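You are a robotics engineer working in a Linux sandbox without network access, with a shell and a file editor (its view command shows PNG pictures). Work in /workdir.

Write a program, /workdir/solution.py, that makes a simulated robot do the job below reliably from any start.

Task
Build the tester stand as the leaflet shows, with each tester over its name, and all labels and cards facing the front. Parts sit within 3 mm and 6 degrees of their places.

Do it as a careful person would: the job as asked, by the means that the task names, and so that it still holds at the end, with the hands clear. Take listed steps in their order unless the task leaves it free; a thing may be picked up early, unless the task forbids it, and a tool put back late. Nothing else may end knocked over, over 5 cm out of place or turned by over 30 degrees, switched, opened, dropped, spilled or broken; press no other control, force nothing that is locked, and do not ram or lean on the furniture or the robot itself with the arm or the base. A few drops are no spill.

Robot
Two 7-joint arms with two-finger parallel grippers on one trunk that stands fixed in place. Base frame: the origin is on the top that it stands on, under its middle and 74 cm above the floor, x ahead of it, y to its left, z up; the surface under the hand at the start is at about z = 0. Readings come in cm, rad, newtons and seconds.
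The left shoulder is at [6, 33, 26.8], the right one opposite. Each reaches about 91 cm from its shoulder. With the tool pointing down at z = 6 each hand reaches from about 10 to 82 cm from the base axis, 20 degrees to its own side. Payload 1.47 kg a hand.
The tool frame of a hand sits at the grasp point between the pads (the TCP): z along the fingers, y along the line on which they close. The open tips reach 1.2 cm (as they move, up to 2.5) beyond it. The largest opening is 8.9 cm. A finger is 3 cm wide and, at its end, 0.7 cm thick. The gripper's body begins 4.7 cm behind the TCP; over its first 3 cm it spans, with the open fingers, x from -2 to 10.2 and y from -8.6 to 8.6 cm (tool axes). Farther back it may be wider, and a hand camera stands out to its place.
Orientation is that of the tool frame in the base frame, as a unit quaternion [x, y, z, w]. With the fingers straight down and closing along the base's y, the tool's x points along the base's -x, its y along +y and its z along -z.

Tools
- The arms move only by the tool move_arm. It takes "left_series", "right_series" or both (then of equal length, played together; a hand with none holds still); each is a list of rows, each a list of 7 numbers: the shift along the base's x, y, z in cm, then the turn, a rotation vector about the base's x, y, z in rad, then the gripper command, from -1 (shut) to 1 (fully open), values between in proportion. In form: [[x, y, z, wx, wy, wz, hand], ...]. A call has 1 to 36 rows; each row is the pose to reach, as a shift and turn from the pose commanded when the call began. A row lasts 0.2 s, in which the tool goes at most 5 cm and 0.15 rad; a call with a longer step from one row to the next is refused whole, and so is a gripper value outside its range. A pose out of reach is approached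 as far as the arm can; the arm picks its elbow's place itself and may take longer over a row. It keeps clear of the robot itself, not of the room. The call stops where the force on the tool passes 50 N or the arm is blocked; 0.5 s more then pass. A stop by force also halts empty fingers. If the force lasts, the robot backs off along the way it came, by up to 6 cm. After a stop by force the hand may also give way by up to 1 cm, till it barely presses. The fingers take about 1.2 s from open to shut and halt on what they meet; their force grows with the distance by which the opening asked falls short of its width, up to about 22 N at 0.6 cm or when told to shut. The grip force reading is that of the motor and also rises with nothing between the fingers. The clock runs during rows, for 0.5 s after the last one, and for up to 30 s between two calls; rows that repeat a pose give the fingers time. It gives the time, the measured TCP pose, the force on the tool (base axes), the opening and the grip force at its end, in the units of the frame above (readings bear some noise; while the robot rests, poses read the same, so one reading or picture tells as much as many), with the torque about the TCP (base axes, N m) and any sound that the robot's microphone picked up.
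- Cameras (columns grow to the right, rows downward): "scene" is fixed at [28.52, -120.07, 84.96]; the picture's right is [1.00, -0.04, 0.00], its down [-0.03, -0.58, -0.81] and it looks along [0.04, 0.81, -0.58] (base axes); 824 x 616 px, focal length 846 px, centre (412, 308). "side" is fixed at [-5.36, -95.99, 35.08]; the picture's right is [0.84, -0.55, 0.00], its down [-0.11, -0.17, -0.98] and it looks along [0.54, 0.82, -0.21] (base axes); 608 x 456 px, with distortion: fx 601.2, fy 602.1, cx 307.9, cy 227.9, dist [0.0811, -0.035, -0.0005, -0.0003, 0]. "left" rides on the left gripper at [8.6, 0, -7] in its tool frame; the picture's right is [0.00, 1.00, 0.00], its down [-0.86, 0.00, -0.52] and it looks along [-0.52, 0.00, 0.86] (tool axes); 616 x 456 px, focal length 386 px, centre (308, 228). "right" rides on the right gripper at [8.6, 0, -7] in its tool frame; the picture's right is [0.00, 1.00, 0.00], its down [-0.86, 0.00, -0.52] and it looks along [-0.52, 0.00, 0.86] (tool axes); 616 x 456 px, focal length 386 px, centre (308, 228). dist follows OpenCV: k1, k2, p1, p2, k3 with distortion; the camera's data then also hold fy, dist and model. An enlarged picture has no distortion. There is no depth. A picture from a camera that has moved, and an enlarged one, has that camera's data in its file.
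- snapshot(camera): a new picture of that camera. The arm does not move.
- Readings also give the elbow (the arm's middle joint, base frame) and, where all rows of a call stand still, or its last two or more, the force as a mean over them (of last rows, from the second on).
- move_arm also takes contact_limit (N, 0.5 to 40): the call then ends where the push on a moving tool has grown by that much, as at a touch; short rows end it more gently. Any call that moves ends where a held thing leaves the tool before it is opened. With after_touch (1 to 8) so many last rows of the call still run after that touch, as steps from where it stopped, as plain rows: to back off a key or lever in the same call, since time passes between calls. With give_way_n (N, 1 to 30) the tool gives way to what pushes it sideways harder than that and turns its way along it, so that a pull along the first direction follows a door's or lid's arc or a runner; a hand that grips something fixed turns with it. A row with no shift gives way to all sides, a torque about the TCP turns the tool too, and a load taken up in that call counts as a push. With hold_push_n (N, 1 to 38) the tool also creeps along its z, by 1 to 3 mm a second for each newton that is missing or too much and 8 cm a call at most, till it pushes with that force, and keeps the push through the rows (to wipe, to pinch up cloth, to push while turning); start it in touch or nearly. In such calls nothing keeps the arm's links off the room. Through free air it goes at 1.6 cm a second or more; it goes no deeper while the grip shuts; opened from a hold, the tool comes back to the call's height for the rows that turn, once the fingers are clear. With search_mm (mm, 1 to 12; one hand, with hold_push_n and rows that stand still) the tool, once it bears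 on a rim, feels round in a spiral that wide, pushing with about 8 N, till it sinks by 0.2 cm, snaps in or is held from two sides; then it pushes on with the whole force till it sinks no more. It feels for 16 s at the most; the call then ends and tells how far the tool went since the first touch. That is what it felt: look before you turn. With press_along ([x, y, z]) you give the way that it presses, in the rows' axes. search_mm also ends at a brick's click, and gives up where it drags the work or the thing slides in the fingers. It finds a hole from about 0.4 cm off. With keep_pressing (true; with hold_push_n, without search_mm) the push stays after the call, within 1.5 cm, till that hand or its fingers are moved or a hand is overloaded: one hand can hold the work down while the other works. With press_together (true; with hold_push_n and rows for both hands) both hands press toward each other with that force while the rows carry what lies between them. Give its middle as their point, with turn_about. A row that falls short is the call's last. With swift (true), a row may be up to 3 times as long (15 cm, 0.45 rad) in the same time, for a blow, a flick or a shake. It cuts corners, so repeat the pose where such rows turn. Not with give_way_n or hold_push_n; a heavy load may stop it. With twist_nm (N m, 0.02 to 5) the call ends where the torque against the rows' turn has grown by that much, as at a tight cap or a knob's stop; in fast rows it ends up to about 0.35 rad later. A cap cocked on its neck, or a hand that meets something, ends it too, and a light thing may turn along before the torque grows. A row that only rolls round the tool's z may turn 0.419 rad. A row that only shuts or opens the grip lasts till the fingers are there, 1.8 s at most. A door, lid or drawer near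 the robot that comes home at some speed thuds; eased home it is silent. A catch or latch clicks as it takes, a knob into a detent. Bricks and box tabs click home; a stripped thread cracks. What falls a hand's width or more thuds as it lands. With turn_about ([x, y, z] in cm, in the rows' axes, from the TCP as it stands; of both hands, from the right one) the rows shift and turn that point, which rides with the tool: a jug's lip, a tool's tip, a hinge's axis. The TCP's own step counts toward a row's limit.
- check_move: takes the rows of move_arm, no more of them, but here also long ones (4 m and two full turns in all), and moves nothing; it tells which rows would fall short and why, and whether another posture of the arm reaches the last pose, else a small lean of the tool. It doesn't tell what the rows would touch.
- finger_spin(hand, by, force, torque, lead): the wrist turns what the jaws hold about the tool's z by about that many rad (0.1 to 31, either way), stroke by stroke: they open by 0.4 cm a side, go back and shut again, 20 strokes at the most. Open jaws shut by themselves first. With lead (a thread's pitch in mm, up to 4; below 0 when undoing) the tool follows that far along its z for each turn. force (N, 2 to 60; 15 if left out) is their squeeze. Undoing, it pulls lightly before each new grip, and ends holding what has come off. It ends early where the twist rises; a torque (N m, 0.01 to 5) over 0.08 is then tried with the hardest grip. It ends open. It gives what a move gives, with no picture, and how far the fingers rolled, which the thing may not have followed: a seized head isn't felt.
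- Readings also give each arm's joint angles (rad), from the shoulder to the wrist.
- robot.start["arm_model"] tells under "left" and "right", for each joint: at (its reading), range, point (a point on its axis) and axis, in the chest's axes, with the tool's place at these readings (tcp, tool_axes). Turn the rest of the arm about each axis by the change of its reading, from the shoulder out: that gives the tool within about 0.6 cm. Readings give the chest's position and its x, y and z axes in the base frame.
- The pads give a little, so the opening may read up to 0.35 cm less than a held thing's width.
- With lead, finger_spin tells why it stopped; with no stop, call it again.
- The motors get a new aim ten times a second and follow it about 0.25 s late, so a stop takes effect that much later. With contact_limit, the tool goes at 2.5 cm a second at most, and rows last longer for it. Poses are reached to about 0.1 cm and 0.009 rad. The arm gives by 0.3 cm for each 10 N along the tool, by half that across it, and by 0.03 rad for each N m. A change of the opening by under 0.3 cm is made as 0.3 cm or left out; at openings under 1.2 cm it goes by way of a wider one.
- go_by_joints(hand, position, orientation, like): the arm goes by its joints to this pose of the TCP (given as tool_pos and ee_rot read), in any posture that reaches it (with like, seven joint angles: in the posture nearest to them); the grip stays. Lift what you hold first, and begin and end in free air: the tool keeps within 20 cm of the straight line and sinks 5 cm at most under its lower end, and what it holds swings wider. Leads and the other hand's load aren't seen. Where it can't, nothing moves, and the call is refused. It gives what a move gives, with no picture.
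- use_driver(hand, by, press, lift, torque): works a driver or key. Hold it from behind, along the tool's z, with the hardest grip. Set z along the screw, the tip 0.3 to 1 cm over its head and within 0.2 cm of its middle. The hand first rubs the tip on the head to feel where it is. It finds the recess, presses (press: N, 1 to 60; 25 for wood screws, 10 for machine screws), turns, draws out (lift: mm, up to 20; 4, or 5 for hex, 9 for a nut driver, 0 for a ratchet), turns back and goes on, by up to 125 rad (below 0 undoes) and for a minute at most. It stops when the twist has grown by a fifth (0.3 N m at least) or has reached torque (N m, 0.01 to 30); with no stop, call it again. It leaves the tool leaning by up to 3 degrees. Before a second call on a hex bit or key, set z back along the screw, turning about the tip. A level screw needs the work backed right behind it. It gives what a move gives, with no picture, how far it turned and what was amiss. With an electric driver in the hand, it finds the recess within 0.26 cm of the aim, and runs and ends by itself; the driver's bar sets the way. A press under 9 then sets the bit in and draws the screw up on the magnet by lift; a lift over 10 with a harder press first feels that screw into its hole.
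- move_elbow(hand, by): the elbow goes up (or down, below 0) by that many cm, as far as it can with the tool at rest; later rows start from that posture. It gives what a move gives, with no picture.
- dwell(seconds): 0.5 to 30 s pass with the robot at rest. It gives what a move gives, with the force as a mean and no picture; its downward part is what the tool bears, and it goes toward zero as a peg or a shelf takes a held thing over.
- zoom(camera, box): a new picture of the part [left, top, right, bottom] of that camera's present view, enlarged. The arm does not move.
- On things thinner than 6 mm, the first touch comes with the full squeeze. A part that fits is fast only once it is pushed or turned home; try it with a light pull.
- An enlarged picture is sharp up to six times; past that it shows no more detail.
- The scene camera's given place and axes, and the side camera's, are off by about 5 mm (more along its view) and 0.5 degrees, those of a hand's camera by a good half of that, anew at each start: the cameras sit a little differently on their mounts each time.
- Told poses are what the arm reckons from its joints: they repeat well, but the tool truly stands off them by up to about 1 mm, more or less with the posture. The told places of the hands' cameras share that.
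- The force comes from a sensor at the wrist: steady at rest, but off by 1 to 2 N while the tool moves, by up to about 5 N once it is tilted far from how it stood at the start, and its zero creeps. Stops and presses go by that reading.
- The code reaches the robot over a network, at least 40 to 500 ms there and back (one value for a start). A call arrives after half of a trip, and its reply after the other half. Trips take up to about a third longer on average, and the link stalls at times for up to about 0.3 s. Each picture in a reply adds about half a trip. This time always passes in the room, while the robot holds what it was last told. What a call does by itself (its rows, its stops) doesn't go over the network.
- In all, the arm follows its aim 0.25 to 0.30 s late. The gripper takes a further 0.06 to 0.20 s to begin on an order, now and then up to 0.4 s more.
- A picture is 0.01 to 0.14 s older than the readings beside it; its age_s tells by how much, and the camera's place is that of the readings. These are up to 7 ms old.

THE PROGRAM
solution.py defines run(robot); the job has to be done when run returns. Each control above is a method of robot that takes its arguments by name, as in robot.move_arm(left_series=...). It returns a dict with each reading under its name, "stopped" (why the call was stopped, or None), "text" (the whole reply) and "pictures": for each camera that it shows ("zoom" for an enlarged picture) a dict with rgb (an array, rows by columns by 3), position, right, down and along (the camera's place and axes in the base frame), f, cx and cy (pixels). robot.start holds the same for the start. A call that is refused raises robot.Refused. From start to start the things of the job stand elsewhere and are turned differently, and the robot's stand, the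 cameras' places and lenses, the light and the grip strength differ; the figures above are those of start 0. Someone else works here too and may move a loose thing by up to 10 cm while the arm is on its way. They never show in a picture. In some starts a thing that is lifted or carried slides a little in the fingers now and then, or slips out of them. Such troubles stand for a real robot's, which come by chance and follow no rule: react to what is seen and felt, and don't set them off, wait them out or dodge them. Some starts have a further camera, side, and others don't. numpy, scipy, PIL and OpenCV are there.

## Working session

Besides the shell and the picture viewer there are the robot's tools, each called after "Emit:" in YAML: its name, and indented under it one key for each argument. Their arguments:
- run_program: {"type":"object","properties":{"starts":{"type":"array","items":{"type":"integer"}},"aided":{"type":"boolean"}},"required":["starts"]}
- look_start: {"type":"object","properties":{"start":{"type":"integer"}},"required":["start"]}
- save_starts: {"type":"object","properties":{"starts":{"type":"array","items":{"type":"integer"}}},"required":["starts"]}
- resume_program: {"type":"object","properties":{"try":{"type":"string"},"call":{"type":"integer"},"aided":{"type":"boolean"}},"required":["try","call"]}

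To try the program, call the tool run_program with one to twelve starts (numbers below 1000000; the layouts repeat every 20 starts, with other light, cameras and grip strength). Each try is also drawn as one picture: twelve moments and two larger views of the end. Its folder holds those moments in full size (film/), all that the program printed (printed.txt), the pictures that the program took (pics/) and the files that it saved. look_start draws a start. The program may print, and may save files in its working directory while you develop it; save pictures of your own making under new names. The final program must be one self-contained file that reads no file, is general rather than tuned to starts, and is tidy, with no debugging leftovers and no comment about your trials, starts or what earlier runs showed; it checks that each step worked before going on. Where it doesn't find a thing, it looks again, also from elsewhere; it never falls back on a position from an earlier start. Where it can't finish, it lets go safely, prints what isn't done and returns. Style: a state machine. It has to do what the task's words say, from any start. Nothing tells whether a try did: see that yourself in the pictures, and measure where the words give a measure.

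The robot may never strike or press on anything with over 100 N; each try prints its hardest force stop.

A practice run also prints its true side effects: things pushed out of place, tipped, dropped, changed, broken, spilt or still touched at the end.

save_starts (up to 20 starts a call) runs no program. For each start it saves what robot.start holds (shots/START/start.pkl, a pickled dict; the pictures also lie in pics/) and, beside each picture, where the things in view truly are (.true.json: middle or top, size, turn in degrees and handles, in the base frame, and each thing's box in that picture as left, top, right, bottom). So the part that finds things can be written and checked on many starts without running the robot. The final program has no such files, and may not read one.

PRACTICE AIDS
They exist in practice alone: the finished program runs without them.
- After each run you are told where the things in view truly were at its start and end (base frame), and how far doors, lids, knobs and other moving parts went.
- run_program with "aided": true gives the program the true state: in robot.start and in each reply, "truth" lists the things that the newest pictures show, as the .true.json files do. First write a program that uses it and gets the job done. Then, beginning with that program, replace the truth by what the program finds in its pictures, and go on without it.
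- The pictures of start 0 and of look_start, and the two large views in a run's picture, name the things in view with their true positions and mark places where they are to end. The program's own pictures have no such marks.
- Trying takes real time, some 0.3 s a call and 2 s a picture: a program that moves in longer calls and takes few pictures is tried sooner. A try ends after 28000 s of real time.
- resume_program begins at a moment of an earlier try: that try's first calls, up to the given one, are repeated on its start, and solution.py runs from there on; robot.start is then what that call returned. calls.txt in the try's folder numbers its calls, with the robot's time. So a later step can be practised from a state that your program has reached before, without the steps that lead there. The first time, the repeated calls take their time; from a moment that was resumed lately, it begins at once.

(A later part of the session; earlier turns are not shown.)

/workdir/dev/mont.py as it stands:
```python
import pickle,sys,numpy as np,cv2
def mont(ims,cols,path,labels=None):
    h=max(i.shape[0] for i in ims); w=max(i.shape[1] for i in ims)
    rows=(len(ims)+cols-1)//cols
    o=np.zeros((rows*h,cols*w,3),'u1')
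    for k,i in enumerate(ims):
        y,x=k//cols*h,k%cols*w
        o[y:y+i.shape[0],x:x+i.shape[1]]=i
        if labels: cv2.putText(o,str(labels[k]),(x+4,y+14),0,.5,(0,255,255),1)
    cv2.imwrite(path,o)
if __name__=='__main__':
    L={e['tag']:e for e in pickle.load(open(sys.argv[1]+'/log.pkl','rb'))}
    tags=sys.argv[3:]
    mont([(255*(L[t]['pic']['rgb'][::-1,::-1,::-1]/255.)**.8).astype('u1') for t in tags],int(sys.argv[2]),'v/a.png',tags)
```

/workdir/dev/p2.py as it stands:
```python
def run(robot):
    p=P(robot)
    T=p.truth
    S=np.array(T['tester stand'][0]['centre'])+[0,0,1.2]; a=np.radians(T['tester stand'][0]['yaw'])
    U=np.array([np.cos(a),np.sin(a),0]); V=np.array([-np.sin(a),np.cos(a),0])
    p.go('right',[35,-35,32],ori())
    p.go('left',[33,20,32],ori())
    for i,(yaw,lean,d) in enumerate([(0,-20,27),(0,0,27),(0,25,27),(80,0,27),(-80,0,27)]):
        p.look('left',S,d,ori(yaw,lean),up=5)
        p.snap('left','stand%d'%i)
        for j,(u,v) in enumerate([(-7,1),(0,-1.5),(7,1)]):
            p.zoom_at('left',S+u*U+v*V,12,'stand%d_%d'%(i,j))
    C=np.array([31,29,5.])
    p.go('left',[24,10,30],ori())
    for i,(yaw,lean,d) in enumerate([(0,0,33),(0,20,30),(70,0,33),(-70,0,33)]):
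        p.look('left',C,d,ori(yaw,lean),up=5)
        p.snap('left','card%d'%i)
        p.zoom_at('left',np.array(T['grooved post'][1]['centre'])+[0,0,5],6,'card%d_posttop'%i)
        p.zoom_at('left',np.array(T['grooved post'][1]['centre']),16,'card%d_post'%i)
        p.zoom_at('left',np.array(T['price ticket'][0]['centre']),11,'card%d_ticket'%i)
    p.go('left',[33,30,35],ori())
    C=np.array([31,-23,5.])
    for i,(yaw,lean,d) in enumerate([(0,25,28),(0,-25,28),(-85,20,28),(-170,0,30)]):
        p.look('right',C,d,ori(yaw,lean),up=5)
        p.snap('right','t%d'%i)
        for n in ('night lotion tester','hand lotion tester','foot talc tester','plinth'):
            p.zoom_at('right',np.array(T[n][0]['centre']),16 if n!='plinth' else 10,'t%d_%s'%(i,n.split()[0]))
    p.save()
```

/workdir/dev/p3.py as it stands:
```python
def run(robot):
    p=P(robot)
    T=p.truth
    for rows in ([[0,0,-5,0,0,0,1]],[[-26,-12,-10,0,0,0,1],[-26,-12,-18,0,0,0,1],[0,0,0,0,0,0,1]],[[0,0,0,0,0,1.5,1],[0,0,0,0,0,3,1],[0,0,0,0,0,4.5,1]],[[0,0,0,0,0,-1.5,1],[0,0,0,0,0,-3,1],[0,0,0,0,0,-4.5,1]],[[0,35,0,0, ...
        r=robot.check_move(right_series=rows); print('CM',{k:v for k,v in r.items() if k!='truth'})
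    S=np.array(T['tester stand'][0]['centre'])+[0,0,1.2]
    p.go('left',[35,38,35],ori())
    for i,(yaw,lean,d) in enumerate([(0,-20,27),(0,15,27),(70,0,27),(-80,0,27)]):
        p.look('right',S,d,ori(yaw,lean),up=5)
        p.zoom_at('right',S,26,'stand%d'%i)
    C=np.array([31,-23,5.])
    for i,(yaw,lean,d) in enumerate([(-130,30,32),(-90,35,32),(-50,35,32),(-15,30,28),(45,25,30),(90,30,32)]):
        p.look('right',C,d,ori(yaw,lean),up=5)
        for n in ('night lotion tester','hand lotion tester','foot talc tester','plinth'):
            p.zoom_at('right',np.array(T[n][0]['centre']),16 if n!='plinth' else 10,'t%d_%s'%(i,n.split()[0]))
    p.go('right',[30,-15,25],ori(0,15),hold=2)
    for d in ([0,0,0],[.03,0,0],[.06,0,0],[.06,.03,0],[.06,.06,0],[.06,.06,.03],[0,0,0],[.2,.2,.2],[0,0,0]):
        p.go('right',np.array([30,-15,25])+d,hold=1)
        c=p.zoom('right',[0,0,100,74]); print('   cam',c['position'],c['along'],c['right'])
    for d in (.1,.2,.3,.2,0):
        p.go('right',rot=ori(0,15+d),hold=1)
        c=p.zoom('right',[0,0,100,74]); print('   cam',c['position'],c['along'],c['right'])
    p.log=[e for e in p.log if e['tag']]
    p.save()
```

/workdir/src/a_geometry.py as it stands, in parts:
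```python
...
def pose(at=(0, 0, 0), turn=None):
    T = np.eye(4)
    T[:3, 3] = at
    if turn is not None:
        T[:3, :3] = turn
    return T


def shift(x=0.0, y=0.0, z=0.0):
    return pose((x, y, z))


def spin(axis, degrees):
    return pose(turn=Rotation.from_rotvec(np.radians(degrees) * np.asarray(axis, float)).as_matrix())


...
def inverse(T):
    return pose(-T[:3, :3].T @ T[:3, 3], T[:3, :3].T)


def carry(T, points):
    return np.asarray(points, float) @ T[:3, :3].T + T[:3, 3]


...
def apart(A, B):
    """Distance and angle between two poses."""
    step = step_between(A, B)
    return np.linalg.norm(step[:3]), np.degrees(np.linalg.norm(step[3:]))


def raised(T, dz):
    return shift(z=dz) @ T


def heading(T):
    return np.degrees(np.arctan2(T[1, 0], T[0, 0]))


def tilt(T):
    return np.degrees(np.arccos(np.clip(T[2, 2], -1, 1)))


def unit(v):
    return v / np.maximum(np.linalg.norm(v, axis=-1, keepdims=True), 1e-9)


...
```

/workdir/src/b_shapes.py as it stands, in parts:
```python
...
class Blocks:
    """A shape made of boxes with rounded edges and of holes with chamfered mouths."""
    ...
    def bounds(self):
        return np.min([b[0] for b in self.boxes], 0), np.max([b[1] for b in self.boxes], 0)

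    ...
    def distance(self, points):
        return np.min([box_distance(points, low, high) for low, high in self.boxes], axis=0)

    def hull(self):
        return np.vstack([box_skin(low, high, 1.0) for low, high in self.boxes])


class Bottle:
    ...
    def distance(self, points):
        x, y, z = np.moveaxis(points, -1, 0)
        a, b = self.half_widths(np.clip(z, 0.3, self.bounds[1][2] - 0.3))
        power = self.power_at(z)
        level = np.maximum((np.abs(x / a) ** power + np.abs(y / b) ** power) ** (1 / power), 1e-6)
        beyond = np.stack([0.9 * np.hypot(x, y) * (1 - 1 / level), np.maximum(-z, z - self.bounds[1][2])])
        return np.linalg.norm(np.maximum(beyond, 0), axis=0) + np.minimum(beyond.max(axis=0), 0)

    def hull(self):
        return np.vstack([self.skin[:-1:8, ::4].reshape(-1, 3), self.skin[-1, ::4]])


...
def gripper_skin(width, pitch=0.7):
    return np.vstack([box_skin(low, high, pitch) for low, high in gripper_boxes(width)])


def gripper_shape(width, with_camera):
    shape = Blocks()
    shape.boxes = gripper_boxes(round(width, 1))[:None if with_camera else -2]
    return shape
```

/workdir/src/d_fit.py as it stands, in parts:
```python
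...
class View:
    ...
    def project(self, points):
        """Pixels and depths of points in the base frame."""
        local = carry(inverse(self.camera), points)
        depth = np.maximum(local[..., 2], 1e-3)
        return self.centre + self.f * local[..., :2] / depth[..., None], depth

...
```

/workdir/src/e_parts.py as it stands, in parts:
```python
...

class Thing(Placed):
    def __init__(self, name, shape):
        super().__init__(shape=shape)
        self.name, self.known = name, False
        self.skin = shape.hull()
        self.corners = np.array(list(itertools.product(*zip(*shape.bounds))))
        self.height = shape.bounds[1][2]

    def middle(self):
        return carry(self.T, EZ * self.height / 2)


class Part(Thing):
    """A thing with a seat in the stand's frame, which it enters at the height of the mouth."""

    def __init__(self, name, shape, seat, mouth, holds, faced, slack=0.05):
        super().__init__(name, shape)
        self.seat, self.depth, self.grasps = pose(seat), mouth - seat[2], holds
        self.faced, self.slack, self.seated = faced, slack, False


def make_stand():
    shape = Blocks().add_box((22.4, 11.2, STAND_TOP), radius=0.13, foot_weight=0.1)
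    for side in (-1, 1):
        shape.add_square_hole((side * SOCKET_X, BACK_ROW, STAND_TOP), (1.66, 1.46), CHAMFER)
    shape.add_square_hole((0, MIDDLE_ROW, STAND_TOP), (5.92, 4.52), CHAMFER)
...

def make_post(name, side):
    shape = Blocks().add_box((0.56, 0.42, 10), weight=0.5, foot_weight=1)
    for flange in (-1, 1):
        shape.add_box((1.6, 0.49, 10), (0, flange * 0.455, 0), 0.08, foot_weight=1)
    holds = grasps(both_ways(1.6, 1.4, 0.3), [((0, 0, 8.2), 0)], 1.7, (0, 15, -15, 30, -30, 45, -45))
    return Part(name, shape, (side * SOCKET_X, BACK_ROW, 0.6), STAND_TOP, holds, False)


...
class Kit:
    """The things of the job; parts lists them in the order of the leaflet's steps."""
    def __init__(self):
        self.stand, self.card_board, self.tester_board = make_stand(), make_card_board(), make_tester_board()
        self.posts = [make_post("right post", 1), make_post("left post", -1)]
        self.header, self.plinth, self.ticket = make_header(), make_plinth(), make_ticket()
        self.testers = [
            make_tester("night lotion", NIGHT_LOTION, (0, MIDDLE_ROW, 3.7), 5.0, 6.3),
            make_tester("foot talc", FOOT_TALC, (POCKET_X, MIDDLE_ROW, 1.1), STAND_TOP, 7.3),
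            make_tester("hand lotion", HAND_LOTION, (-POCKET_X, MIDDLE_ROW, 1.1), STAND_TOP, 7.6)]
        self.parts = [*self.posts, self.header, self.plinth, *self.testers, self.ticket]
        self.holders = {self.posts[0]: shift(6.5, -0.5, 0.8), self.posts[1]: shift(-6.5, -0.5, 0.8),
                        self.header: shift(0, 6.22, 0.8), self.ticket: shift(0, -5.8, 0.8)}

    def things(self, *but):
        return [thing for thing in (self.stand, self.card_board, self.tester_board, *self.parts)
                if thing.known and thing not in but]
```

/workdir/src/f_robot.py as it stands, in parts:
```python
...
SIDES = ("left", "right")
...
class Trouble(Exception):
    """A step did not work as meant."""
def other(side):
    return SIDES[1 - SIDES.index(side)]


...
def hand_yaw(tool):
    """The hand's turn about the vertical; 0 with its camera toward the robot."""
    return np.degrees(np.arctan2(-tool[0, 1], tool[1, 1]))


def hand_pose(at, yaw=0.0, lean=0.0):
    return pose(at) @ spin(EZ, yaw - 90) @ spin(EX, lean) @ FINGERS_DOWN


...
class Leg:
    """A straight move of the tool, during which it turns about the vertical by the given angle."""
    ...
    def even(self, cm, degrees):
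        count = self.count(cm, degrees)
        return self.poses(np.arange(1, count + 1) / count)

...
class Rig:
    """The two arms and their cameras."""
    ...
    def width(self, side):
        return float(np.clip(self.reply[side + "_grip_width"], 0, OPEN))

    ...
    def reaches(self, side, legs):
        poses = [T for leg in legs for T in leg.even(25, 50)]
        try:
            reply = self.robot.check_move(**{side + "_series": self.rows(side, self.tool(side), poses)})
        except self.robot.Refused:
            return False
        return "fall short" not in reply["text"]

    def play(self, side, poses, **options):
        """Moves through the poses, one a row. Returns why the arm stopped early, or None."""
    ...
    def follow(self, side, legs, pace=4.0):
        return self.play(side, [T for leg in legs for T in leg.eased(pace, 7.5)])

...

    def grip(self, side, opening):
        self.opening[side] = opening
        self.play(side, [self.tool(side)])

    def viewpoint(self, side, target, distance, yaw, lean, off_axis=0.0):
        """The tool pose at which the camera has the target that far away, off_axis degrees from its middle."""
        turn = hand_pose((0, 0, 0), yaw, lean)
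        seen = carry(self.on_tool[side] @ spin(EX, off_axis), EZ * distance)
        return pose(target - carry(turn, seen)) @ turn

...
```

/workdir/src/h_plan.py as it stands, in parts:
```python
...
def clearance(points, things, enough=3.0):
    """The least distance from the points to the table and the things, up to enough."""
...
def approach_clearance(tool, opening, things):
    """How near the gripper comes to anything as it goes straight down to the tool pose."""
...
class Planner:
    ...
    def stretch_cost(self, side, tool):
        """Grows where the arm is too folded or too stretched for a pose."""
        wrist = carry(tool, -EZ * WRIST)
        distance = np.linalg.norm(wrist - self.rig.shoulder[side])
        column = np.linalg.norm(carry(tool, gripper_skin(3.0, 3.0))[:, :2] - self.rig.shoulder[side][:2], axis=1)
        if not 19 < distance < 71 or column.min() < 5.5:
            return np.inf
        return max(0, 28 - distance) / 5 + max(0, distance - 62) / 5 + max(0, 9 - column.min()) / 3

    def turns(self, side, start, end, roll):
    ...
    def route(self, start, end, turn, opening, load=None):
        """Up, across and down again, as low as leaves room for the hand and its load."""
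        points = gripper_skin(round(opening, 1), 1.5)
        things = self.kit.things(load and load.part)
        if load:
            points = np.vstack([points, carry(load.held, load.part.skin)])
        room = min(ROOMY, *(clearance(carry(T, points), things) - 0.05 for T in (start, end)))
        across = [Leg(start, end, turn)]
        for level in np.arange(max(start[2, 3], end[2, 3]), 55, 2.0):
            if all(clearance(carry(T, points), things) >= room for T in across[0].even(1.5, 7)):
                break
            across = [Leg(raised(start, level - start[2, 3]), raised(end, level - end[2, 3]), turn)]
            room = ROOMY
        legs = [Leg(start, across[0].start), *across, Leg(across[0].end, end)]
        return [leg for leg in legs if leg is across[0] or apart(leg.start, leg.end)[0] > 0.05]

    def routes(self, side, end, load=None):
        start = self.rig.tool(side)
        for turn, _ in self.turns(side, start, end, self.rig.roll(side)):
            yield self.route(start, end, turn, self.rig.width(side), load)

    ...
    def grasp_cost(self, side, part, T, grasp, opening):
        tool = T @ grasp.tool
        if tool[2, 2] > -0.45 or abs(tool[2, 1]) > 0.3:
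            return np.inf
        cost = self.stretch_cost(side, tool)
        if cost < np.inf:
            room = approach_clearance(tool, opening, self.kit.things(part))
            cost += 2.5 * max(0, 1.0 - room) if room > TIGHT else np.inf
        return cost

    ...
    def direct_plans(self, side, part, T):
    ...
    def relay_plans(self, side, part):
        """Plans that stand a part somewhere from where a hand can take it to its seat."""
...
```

```bash
cd /workdir && python3 - <<'E'
import re
p='src/e_parts.py'; s=open(p).read()
s=s.replace('''class Thing(Placed):
    def __init__(self, name, shape):
        super().__init__(shape=shape)
        self.name, self.known = name, False
        self.skin = shape.hull()
        self.corners = np.array(list(itertools.product(*zip(*shape.bounds))))
        self.height = shape.bounds[1][2]
''','''class Thing(Placed):
    """Something in the room, with the latest pictures that showed it where it is now."""

    def __init__(self, name, shape, T=None):
        super().__init__(T, shape)
        self.name, self.known, self.views = name, False, []
        self.corners = np.array(list(itertools.product(*zip(*shape.bounds))))
        self.height = shape.bounds[1][2]

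    @functools.cached_property
    def skin(self):
        return self.shape.hull()
''')
s=s.replace('''    def __init__(self, name, shape, seat, mouth, holds, faced, slack=0.05):
        super().__init__(name, shape)
        self.seat, self.depth, self.grasps = pose(seat), mouth - seat[2], holds
        self.faced, self.slack, self.seated = faced, slack, False
''','''    def __init__(self, name, shape, seat, mouth, holds, faced, slack=0.05):
        super().__init__(name, shape)
        self.seat, self.depth, self.grasps = pose(seat), mouth - seat[2], holds
        self.faced, self.slack = faced, slack
        self.on_stand = None

    @property
    def seated(self):
        return self.on_stand is not None
''')
s=s.replace('''def make_post(''','''def make_backdrop():
    """The space behind the work that the hands keep out of, for the sake of what stands there."""
    shape = Blocks()
    shape.boxes = [(np.array([x, -90, -1]), np.array([70, 90, z]))
                   for x, z in ((1.5, 7.2), (6, 11.8), (10, 15), (12.5, 19), (15.5, 23), (18.5, 27))]
    return Thing("backdrop", shape)


def make_post(''')
s=s.replace('''        self.posts = [make_post''','''        self.backdrop = make_backdrop()
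        self.posts = [make_post''')
s+='''
    def obstacles(self, *but):
        bases = [carry(base.T, base.corners) for base in self.things(*self.parts)]
        self.backdrop.T = shift(max((corners[:, 0].max() for corners in bases), default=38.0))
        return self.things(*but) + [self.backdrop]

    def follow_stand(self):
        for part in self.parts:
            if part.seated:
                part.T = self.stand.T @ part.on_stand
'''
open(p,'w').write(s)
p='src/h_plan.py'; s=open(p).read()
s=s.replace("things = self.kit.things(load and load.part)","things = self.kit.obstacles(load and load.part)")
s=s.replace("approach_clearance(tool, opening, self.kit.things(part))","approach_clearance(tool, opening, self.kit.obstacles(part))")
s=s.replace('''        column = np.linalg.norm(carry(tool, gripper_skin(3.0, 3.0))[:, :2] - self.rig.shoulder[side][:2], axis=1)
        if not 19 < distance < 71 or column.min() < 5.5:
            return np.inf
        return max(0, 28 - distance) / 5 + max(0, distance - 62) / 5 + max(0, 9 - column.min()) / 3
''','''        columns = np.array([(0, 0), *(shoulder[:2] for shoulder in self.rig.shoulder.values())])
        gap = np.linalg.norm(carry(tool, gripper_skin(3.0, 3.0))[:, None, :2] - columns, axis=-1).min()
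        if not 19 < distance < 71 or gap < 5.5:
            return np.inf
        return max(0, 28 - distance) / 5 + max(0, distance - 62) / 5 + max(0, 9 - gap) / 3
''')
open(p,'w').write(s)
E
cat > src/i_move.py <<'E'


# ---------------------------------------------------------------- getting about

LOOK_FLOOR = 20.0


def bearing_merit(target, azimuth, elevation):
    """Rates a camera's place by how nearly it lies in a direction from the target (azimuth 0: in front)."""
    wanted = carry(spin(EZ, azimuth) @ spin(EY, elevation), -EX)
    return lambda eye: -np.degrees(np.arccos(np.clip(unit(eye - target) @ wanted, -1, 1))) / 15


class Mover:
    """Takes the hands along planned routes, the idle one out of the other's way."""

    def __init__(self, rig, planner):
        self.rig, self.planner = rig, planner
        self.working = None

    def hand(self, side):
        return Thing("hand", gripper_shape(self.rig.width(side), True), self.rig.tool(side))

    def go(self, side, end, load=None):
        """Returns whether there was a way."""
        for legs in self.planner.routes(side, end, load):
            if self.in_the_way(side, legs, load):
                if self.working == other(side):
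                    continue
                self.park(other(side))
            if self.rig.reaches(side, legs):
                stopped = self.rig.follow(side, legs)
                if stopped:
                    raise Trouble(f"the {side} hand was stopped on its way: {stopped}")
                return True
        return False

    def in_the_way(self, side, legs, load):
        """Whether the other hand is near a route."""
        points = gripper_skin(round(self.rig.width(side), 1), 3.0)
        if load:
            points = np.vstack([points, carry(load.held, load.part.corners)])
        swept = np.vstack([carry(T, points) for leg in legs for T in leg.even(4, 15)])
        hand, room = self.hand(other(side)), 3.0 if self.working == other(side) else 8.0
        return hand.shape.distance(carry(inverse(hand.T), swept)).min() < room

    def park(self, side):
        rig = self.rig
        home = hand_pose((34, 1.45 * rig.shoulder[side][1], 40))
        if apart(rig.tool(side), home)[0] < 3:
            return
        for legs in self.planner.routes(side, home):
            if rig.reaches(side, legs) and not rig.follow(side, legs):
                return
        self.unwind(side, home)

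    def unwind(self, side, home):
        """Rises and goes to a pose in the posture that the arm had at the start."""
        rig = self.rig
        here = rig.tool(side)
        rig.follow(side, [Leg(here, raised(here, max(0.0, 36 - here[2, 3])))])
        rig.go_by_joints(side, home)

    def vantages(self, side, target, distance, merit):
        """Tool poses, well above the work, from which the camera has the target in its middle."""
        planner, found = self.planner, []
        obstacles = planner.kit.obstacles() + [self.hand(other(side))] * (self.working == other(side))
        for yaw, lean in itertools.product(range(-135, 136, 15), (-30, -15, 0, 10, 20, 30)):
            tool = self.rig.viewpoint(side, target, distance, yaw, lean, 4)
            cost = planner.stretch_cost(side, tool) + abs(yaw) / 400
            if cost < np.inf:
                found.append((cost - merit(carry(tool, self.rig.on_tool[side][:3, 3])), tool))
        for _, tool in sorted(found, key=lambda entry: entry[0]):
            points = carry(tool, gripper_skin(round(self.rig.width(side), 1), 3.0))
            if points[:, 2].min() > LOOK_FLOOR and clearance(points, obstacles, 5.0) > 3.5:
                yield tool

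    def look(self, side, target, distance, merit):
        """Brings a camera to the best place that it can reach. Returns whether it reached any."""
        return any(self.go(side, tool) for tool in itertools.islice(self.vantages(side, target, distance, merit), 8))

    def nudge(self, side, target):
        """Corrects the tool's pose finely: a small lift on the way frees the joints of their friction."""
        here = self.rig.tool(side)
        way = Leg(raised(here, 0.3), raised(target, 0.4)).even(1.0, 3)
        stopped = self.rig.play(side, way + [way[-1], raised(target, 0.15), target, target])
        if stopped:
            raise Trouble(f"the {side} hand was stopped in a small move: {stopped}")
E
python3 - <<'E'
p='/workdir/src/f_robot.py'; s=open(p).read()
s=s.replace('''    def grip(self, side, opening):''','''    def go_by_joints(self, side, target):
        try:
            self.reply = self.robot.go_by_joints(
                hand=side, position=target[:3, 3].tolist(),
                orientation=Rotation.from_matrix(target[:3, :3]).as_quat().tolist(),
                like=list(self.robot.start[side + "_joint angles"]))
        except self.robot.Refused as refusal:
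            raise Trouble(f"the {side} arm can't get out of the way") from refusal

    def grip(self, side, opening):''')
open(p,'w').write(s)
E
cat > dev/build.py <<'E'
"""build.py [tail.py ...]: concatenates src/ (and dev tails) into solution.py"""
import glob,sys,os
os.chdir('/workdir')
s=''.join(open(f).read() for f in sorted(glob.glob('src/*.py')))
for t in sys.argv[1:]:
    s+='\n\n'+(open('dev/'+t).read() if t.endswith('.py') else t)+'\n'
open('solution.py','w').write(s)
compile(s,'solution.py','exec')
print(len(s.splitlines()),'lines')
E
cat > dev/lib.py <<'E'
import glob,sys,os,pickle,time,json
exec(compile(''.join(open(f).read() for f in sorted(glob.glob('/workdir/src/*.py'))),'all','exec'))
sys.path.insert(0,'/workdir/dev')
from mont import mont
np.set_printoptions(precision=2,suppress=True,linewidth=170)
def show(T): return '%s yaw %.1f tilt %.1f'%(np.round(T[:3,3],2),heading(T),tilt(T))
class Fake:
    class Refused(Exception): pass
    def __init__(s,n): s.start=pickle.load(open(f'/workdir/shots/{n}/start.pkl','rb'))
    def check_move(s,**k): return {'text':''}
NAMES={'stand':'tester stand','night lotion':'night lotion tester','foot talc':'foot talc tester','hand lotion':'hand lotion tester'}
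def truth_kit(n):
    T={}
    for f in glob.glob(f'/workdir/shots/{n}/pics/*.true.json'):
        for t in json.load(open(f))['things']: T[t['name'],tuple(t['centre'])]=t
    kit=Kit()
    posts=sorted((t for t in T.values() if t['name']=='grooved post'),key=lambda t:t['centre'][1])
    for th in (kit.stand,kit.card_board,kit.tester_board,*kit.parts):
        c=[t for t in T.values() if t['name']==NAMES.get(th.name,th.name)]
        if th in kit.posts: c=posts[kit.posts.index(th):][:1]
        if not c or c[0].get('yaw') is None: continue
        t=c[0]; th.T=pose((*t['centre'][:2],t['foot_top_z'][0]))@spin(EZ,t['yaw']); th.known=True
    return kit
E
cat > dev/t1.py <<'E'
from lib import *
rig=Rig(Fake(0)); print(rig.roll_sign, rig.shoulder, [hand_yaw(rig.tool(s)) for s in SIDES])
print(apart(hand_pose(rig.tool('left')[:3,3]),rig.tool('left')), hand_yaw(hand_pose((0,0,0),40,20)))
v=rig.viewpoint('left',np.array([30,0,0.]),30,0,15,4); print(v)
l=rig.lens['left']; l.told=v@rig.on_tool['left']; print(l.project(np.array([30,0,0.])), l.told[:3,3])
for n in map(int,sys.argv[1:]):
    kit=truth_kit(n); pl=Planner(rig,kit); print('layout',n)
    for part in kit.parts:
        if part.known:
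            t=time.time(); o=[]
            for side in SIDES:
                ps=pl.direct_plans(side,part,part.T)
                if ps:
                    p=ps[0]; g=p.grasp.tool; tk=part.T@g; pt=p.goal@g
                    o.append('%s %d c%.1f w%.1f yaw %.0f>%.0f lean %.0f u%.1f'%(side,len(ps),p.cost,p.grasp.width,hand_yaw(tk),hand_yaw(pt),np.degrees(np.arcsin(g[2,0]))*-1,g[0,3]))
                else:
                    rs=pl.relay_plans(side,part)
                    o.append('%s relay %d'%(side,len(rs))+(' c%.1f %s'%(rs[0].cost,show(rs[0].goal)) if rs else ''))
            print('  %-13s'%part.name,' | '.join(o),'%.1fs'%(time.time()-t))
        part.known=True; part.on_stand=part.seat; kit.follow_stand()
E
python3 dev/t1.py 0 1 6
```

```text
{'left': np.float64(1.0), 'right': np.float64(-1.0)} {'left': array([ 6.01, 33.  , 26.79]), 'right': array([  6.01, -33.  ,  26.79])} [np.float64(-0.0), np.float64(0.11459152082900123)]
(np.float64(0.0), np.float64(1.2722218725854067e-14)) 40.0
[[-0.97 -0.    0.26 20.06]
 [-0.    1.    0.   -0.04]
 [-0.26  0.   -0.97 17.69]
 [ 0.    0.    0.    1.  ]]
(array([307.5 , 200.53]), np.float64(29.92692150779473)) [ 9.87 -0.03 22.24]
layout 0
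  right post    left 12 c0.1 w1.6 yaw -3>2 lean -0 u0.0 | right 18 c0.0 w1.6 yaw -3>2 lean -0 u0.0 1.3s
  left post     left 12 c0.3 w1.6 yaw -3>2 lean -0 u0.0 | right 4 c2.7 w1.6 yaw -3>2 lean 30 u0.0 0.4s
  header card   left 8 c0.2 w0.3 yaw -93>-88 lean -0 u0.0 | right 5 c0.8 w0.3 yaw -93>-88 lean -24 u0.2 0.3s
  plinth        left 6 c0.7 w5.8 yaw -89>2 lean 15 u0.0 | right 6 c0.7 w5.8 yaw -89>2 lean 15 u0.0 2.4s
  night lotion  left 4 c1.2 w4.0 yaw 0>2 lean 15 u0.0 | right 3 c1.1 w4.0 yaw 0>2 lean 15 u0.0 0.8s
  foot talc     left 5 c1.6 w4.1 yaw 0>2 lean 35 u0.0 | right 3 c3.1 w4.1 yaw 0>2 lean 25 u0.0 1.1s
  hand lotion   left 1 c3.1 w3.9 yaw 0>2 lean 25 u0.0 | right relay 250 c3.0 [ 36.  -23.5   0.6] yaw -90.0 tilt 0.0 7.0s
  price ticket  left relay 0 | right relay 0 7.4s
layout 1
  right post    left 16 c0.1 w1.6 yaw 4>-7 lean -0 u0.0 | right 17 c0.0 w1.6 yaw 4>-7 lean -0 u0.0 0.6s
  left post     left 6 c1.4 w1.6 yaw -176>-7 lean -0 u0.0 | right 8 c0.5 w1.6 yaw -176>-7 lean -0 u0.0 0.4s
  header card   left 8 c0.2 w0.3 yaw 94>83 lean -0 u0.0 | right 7 c0.3 w0.3 yaw 94>83 lean -0 u0.0 0.1s
  plinth        left 8 c0.7 w5.8 yaw -85>-7 lean 15 u0.0 | right 4 c2.8 w5.8 yaw -85>-7 lean 22 u0.0 1.6s
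  night lotion  left 4 c2.5 w4.0 yaw 0>-7 lean 15 u0.0 | right 2 c2.9 w4.0 yaw 0>-7 lean 15 u0.0 1.0s
  foot talc     left relay 67 c6.6 [ 31.  -23.5   0.6] yaw -90.0 tilt 0.0 | right relay 72 c5.8 [ 31.  -23.5   0.6] yaw -90.0 tilt 0.0 7.5s
  hand lotion   left 2 c2.2 w3.9 yaw -105>-7 lean 30 u0.0 | right 2 c3.3 w3.9 yaw -105>-7 lean 30 u0.0 0.4s
  price ticket  left relay 0 | right relay 0 4.3s
layout 6
  right post    left 8 c1.3 w1.6 yaw 0>-7 lean -0 u0.0 | right 14 c0.0 w1.6 yaw 0>-7 lean -0 u0.0 0.5s
  left post     left 2 c3.2 w1.4 yaw -90>83 lean 45 u-0.6 | right 2 c1.2 w1.6 yaw -180>-7 lean -0 u0.0 0.2s
  header card   left 8 c0.4 w0.3 yaw 90>83 lean -0 u0.0 | right 7 c0.5 w0.3 yaw 90>83 lean 12 u0.1 0.2s
  plinth        left relay 0 | right relay 0 4.9s
  night lotion  left 1 c1.6 w4.0 yaw -180>173 lean -15 u-0.0 | right relay 56 c2.4 [ 26.  -28.5   0.6] yaw -90.0 tilt 0.0 2.9s
  foot talc     left relay 0 | right relay 0 2.9s
  hand lotion   left relay 98 c5.8 [ 26.  -23.5   0.6] yaw -180.0 tilt 0.0 | right relay 61 c6.3 [ 26.  -28.5   0.6] yaw -180.0 tilt 0.0 6.7s
  price ticket  left relay 0 | right relay 0 3.5s
```

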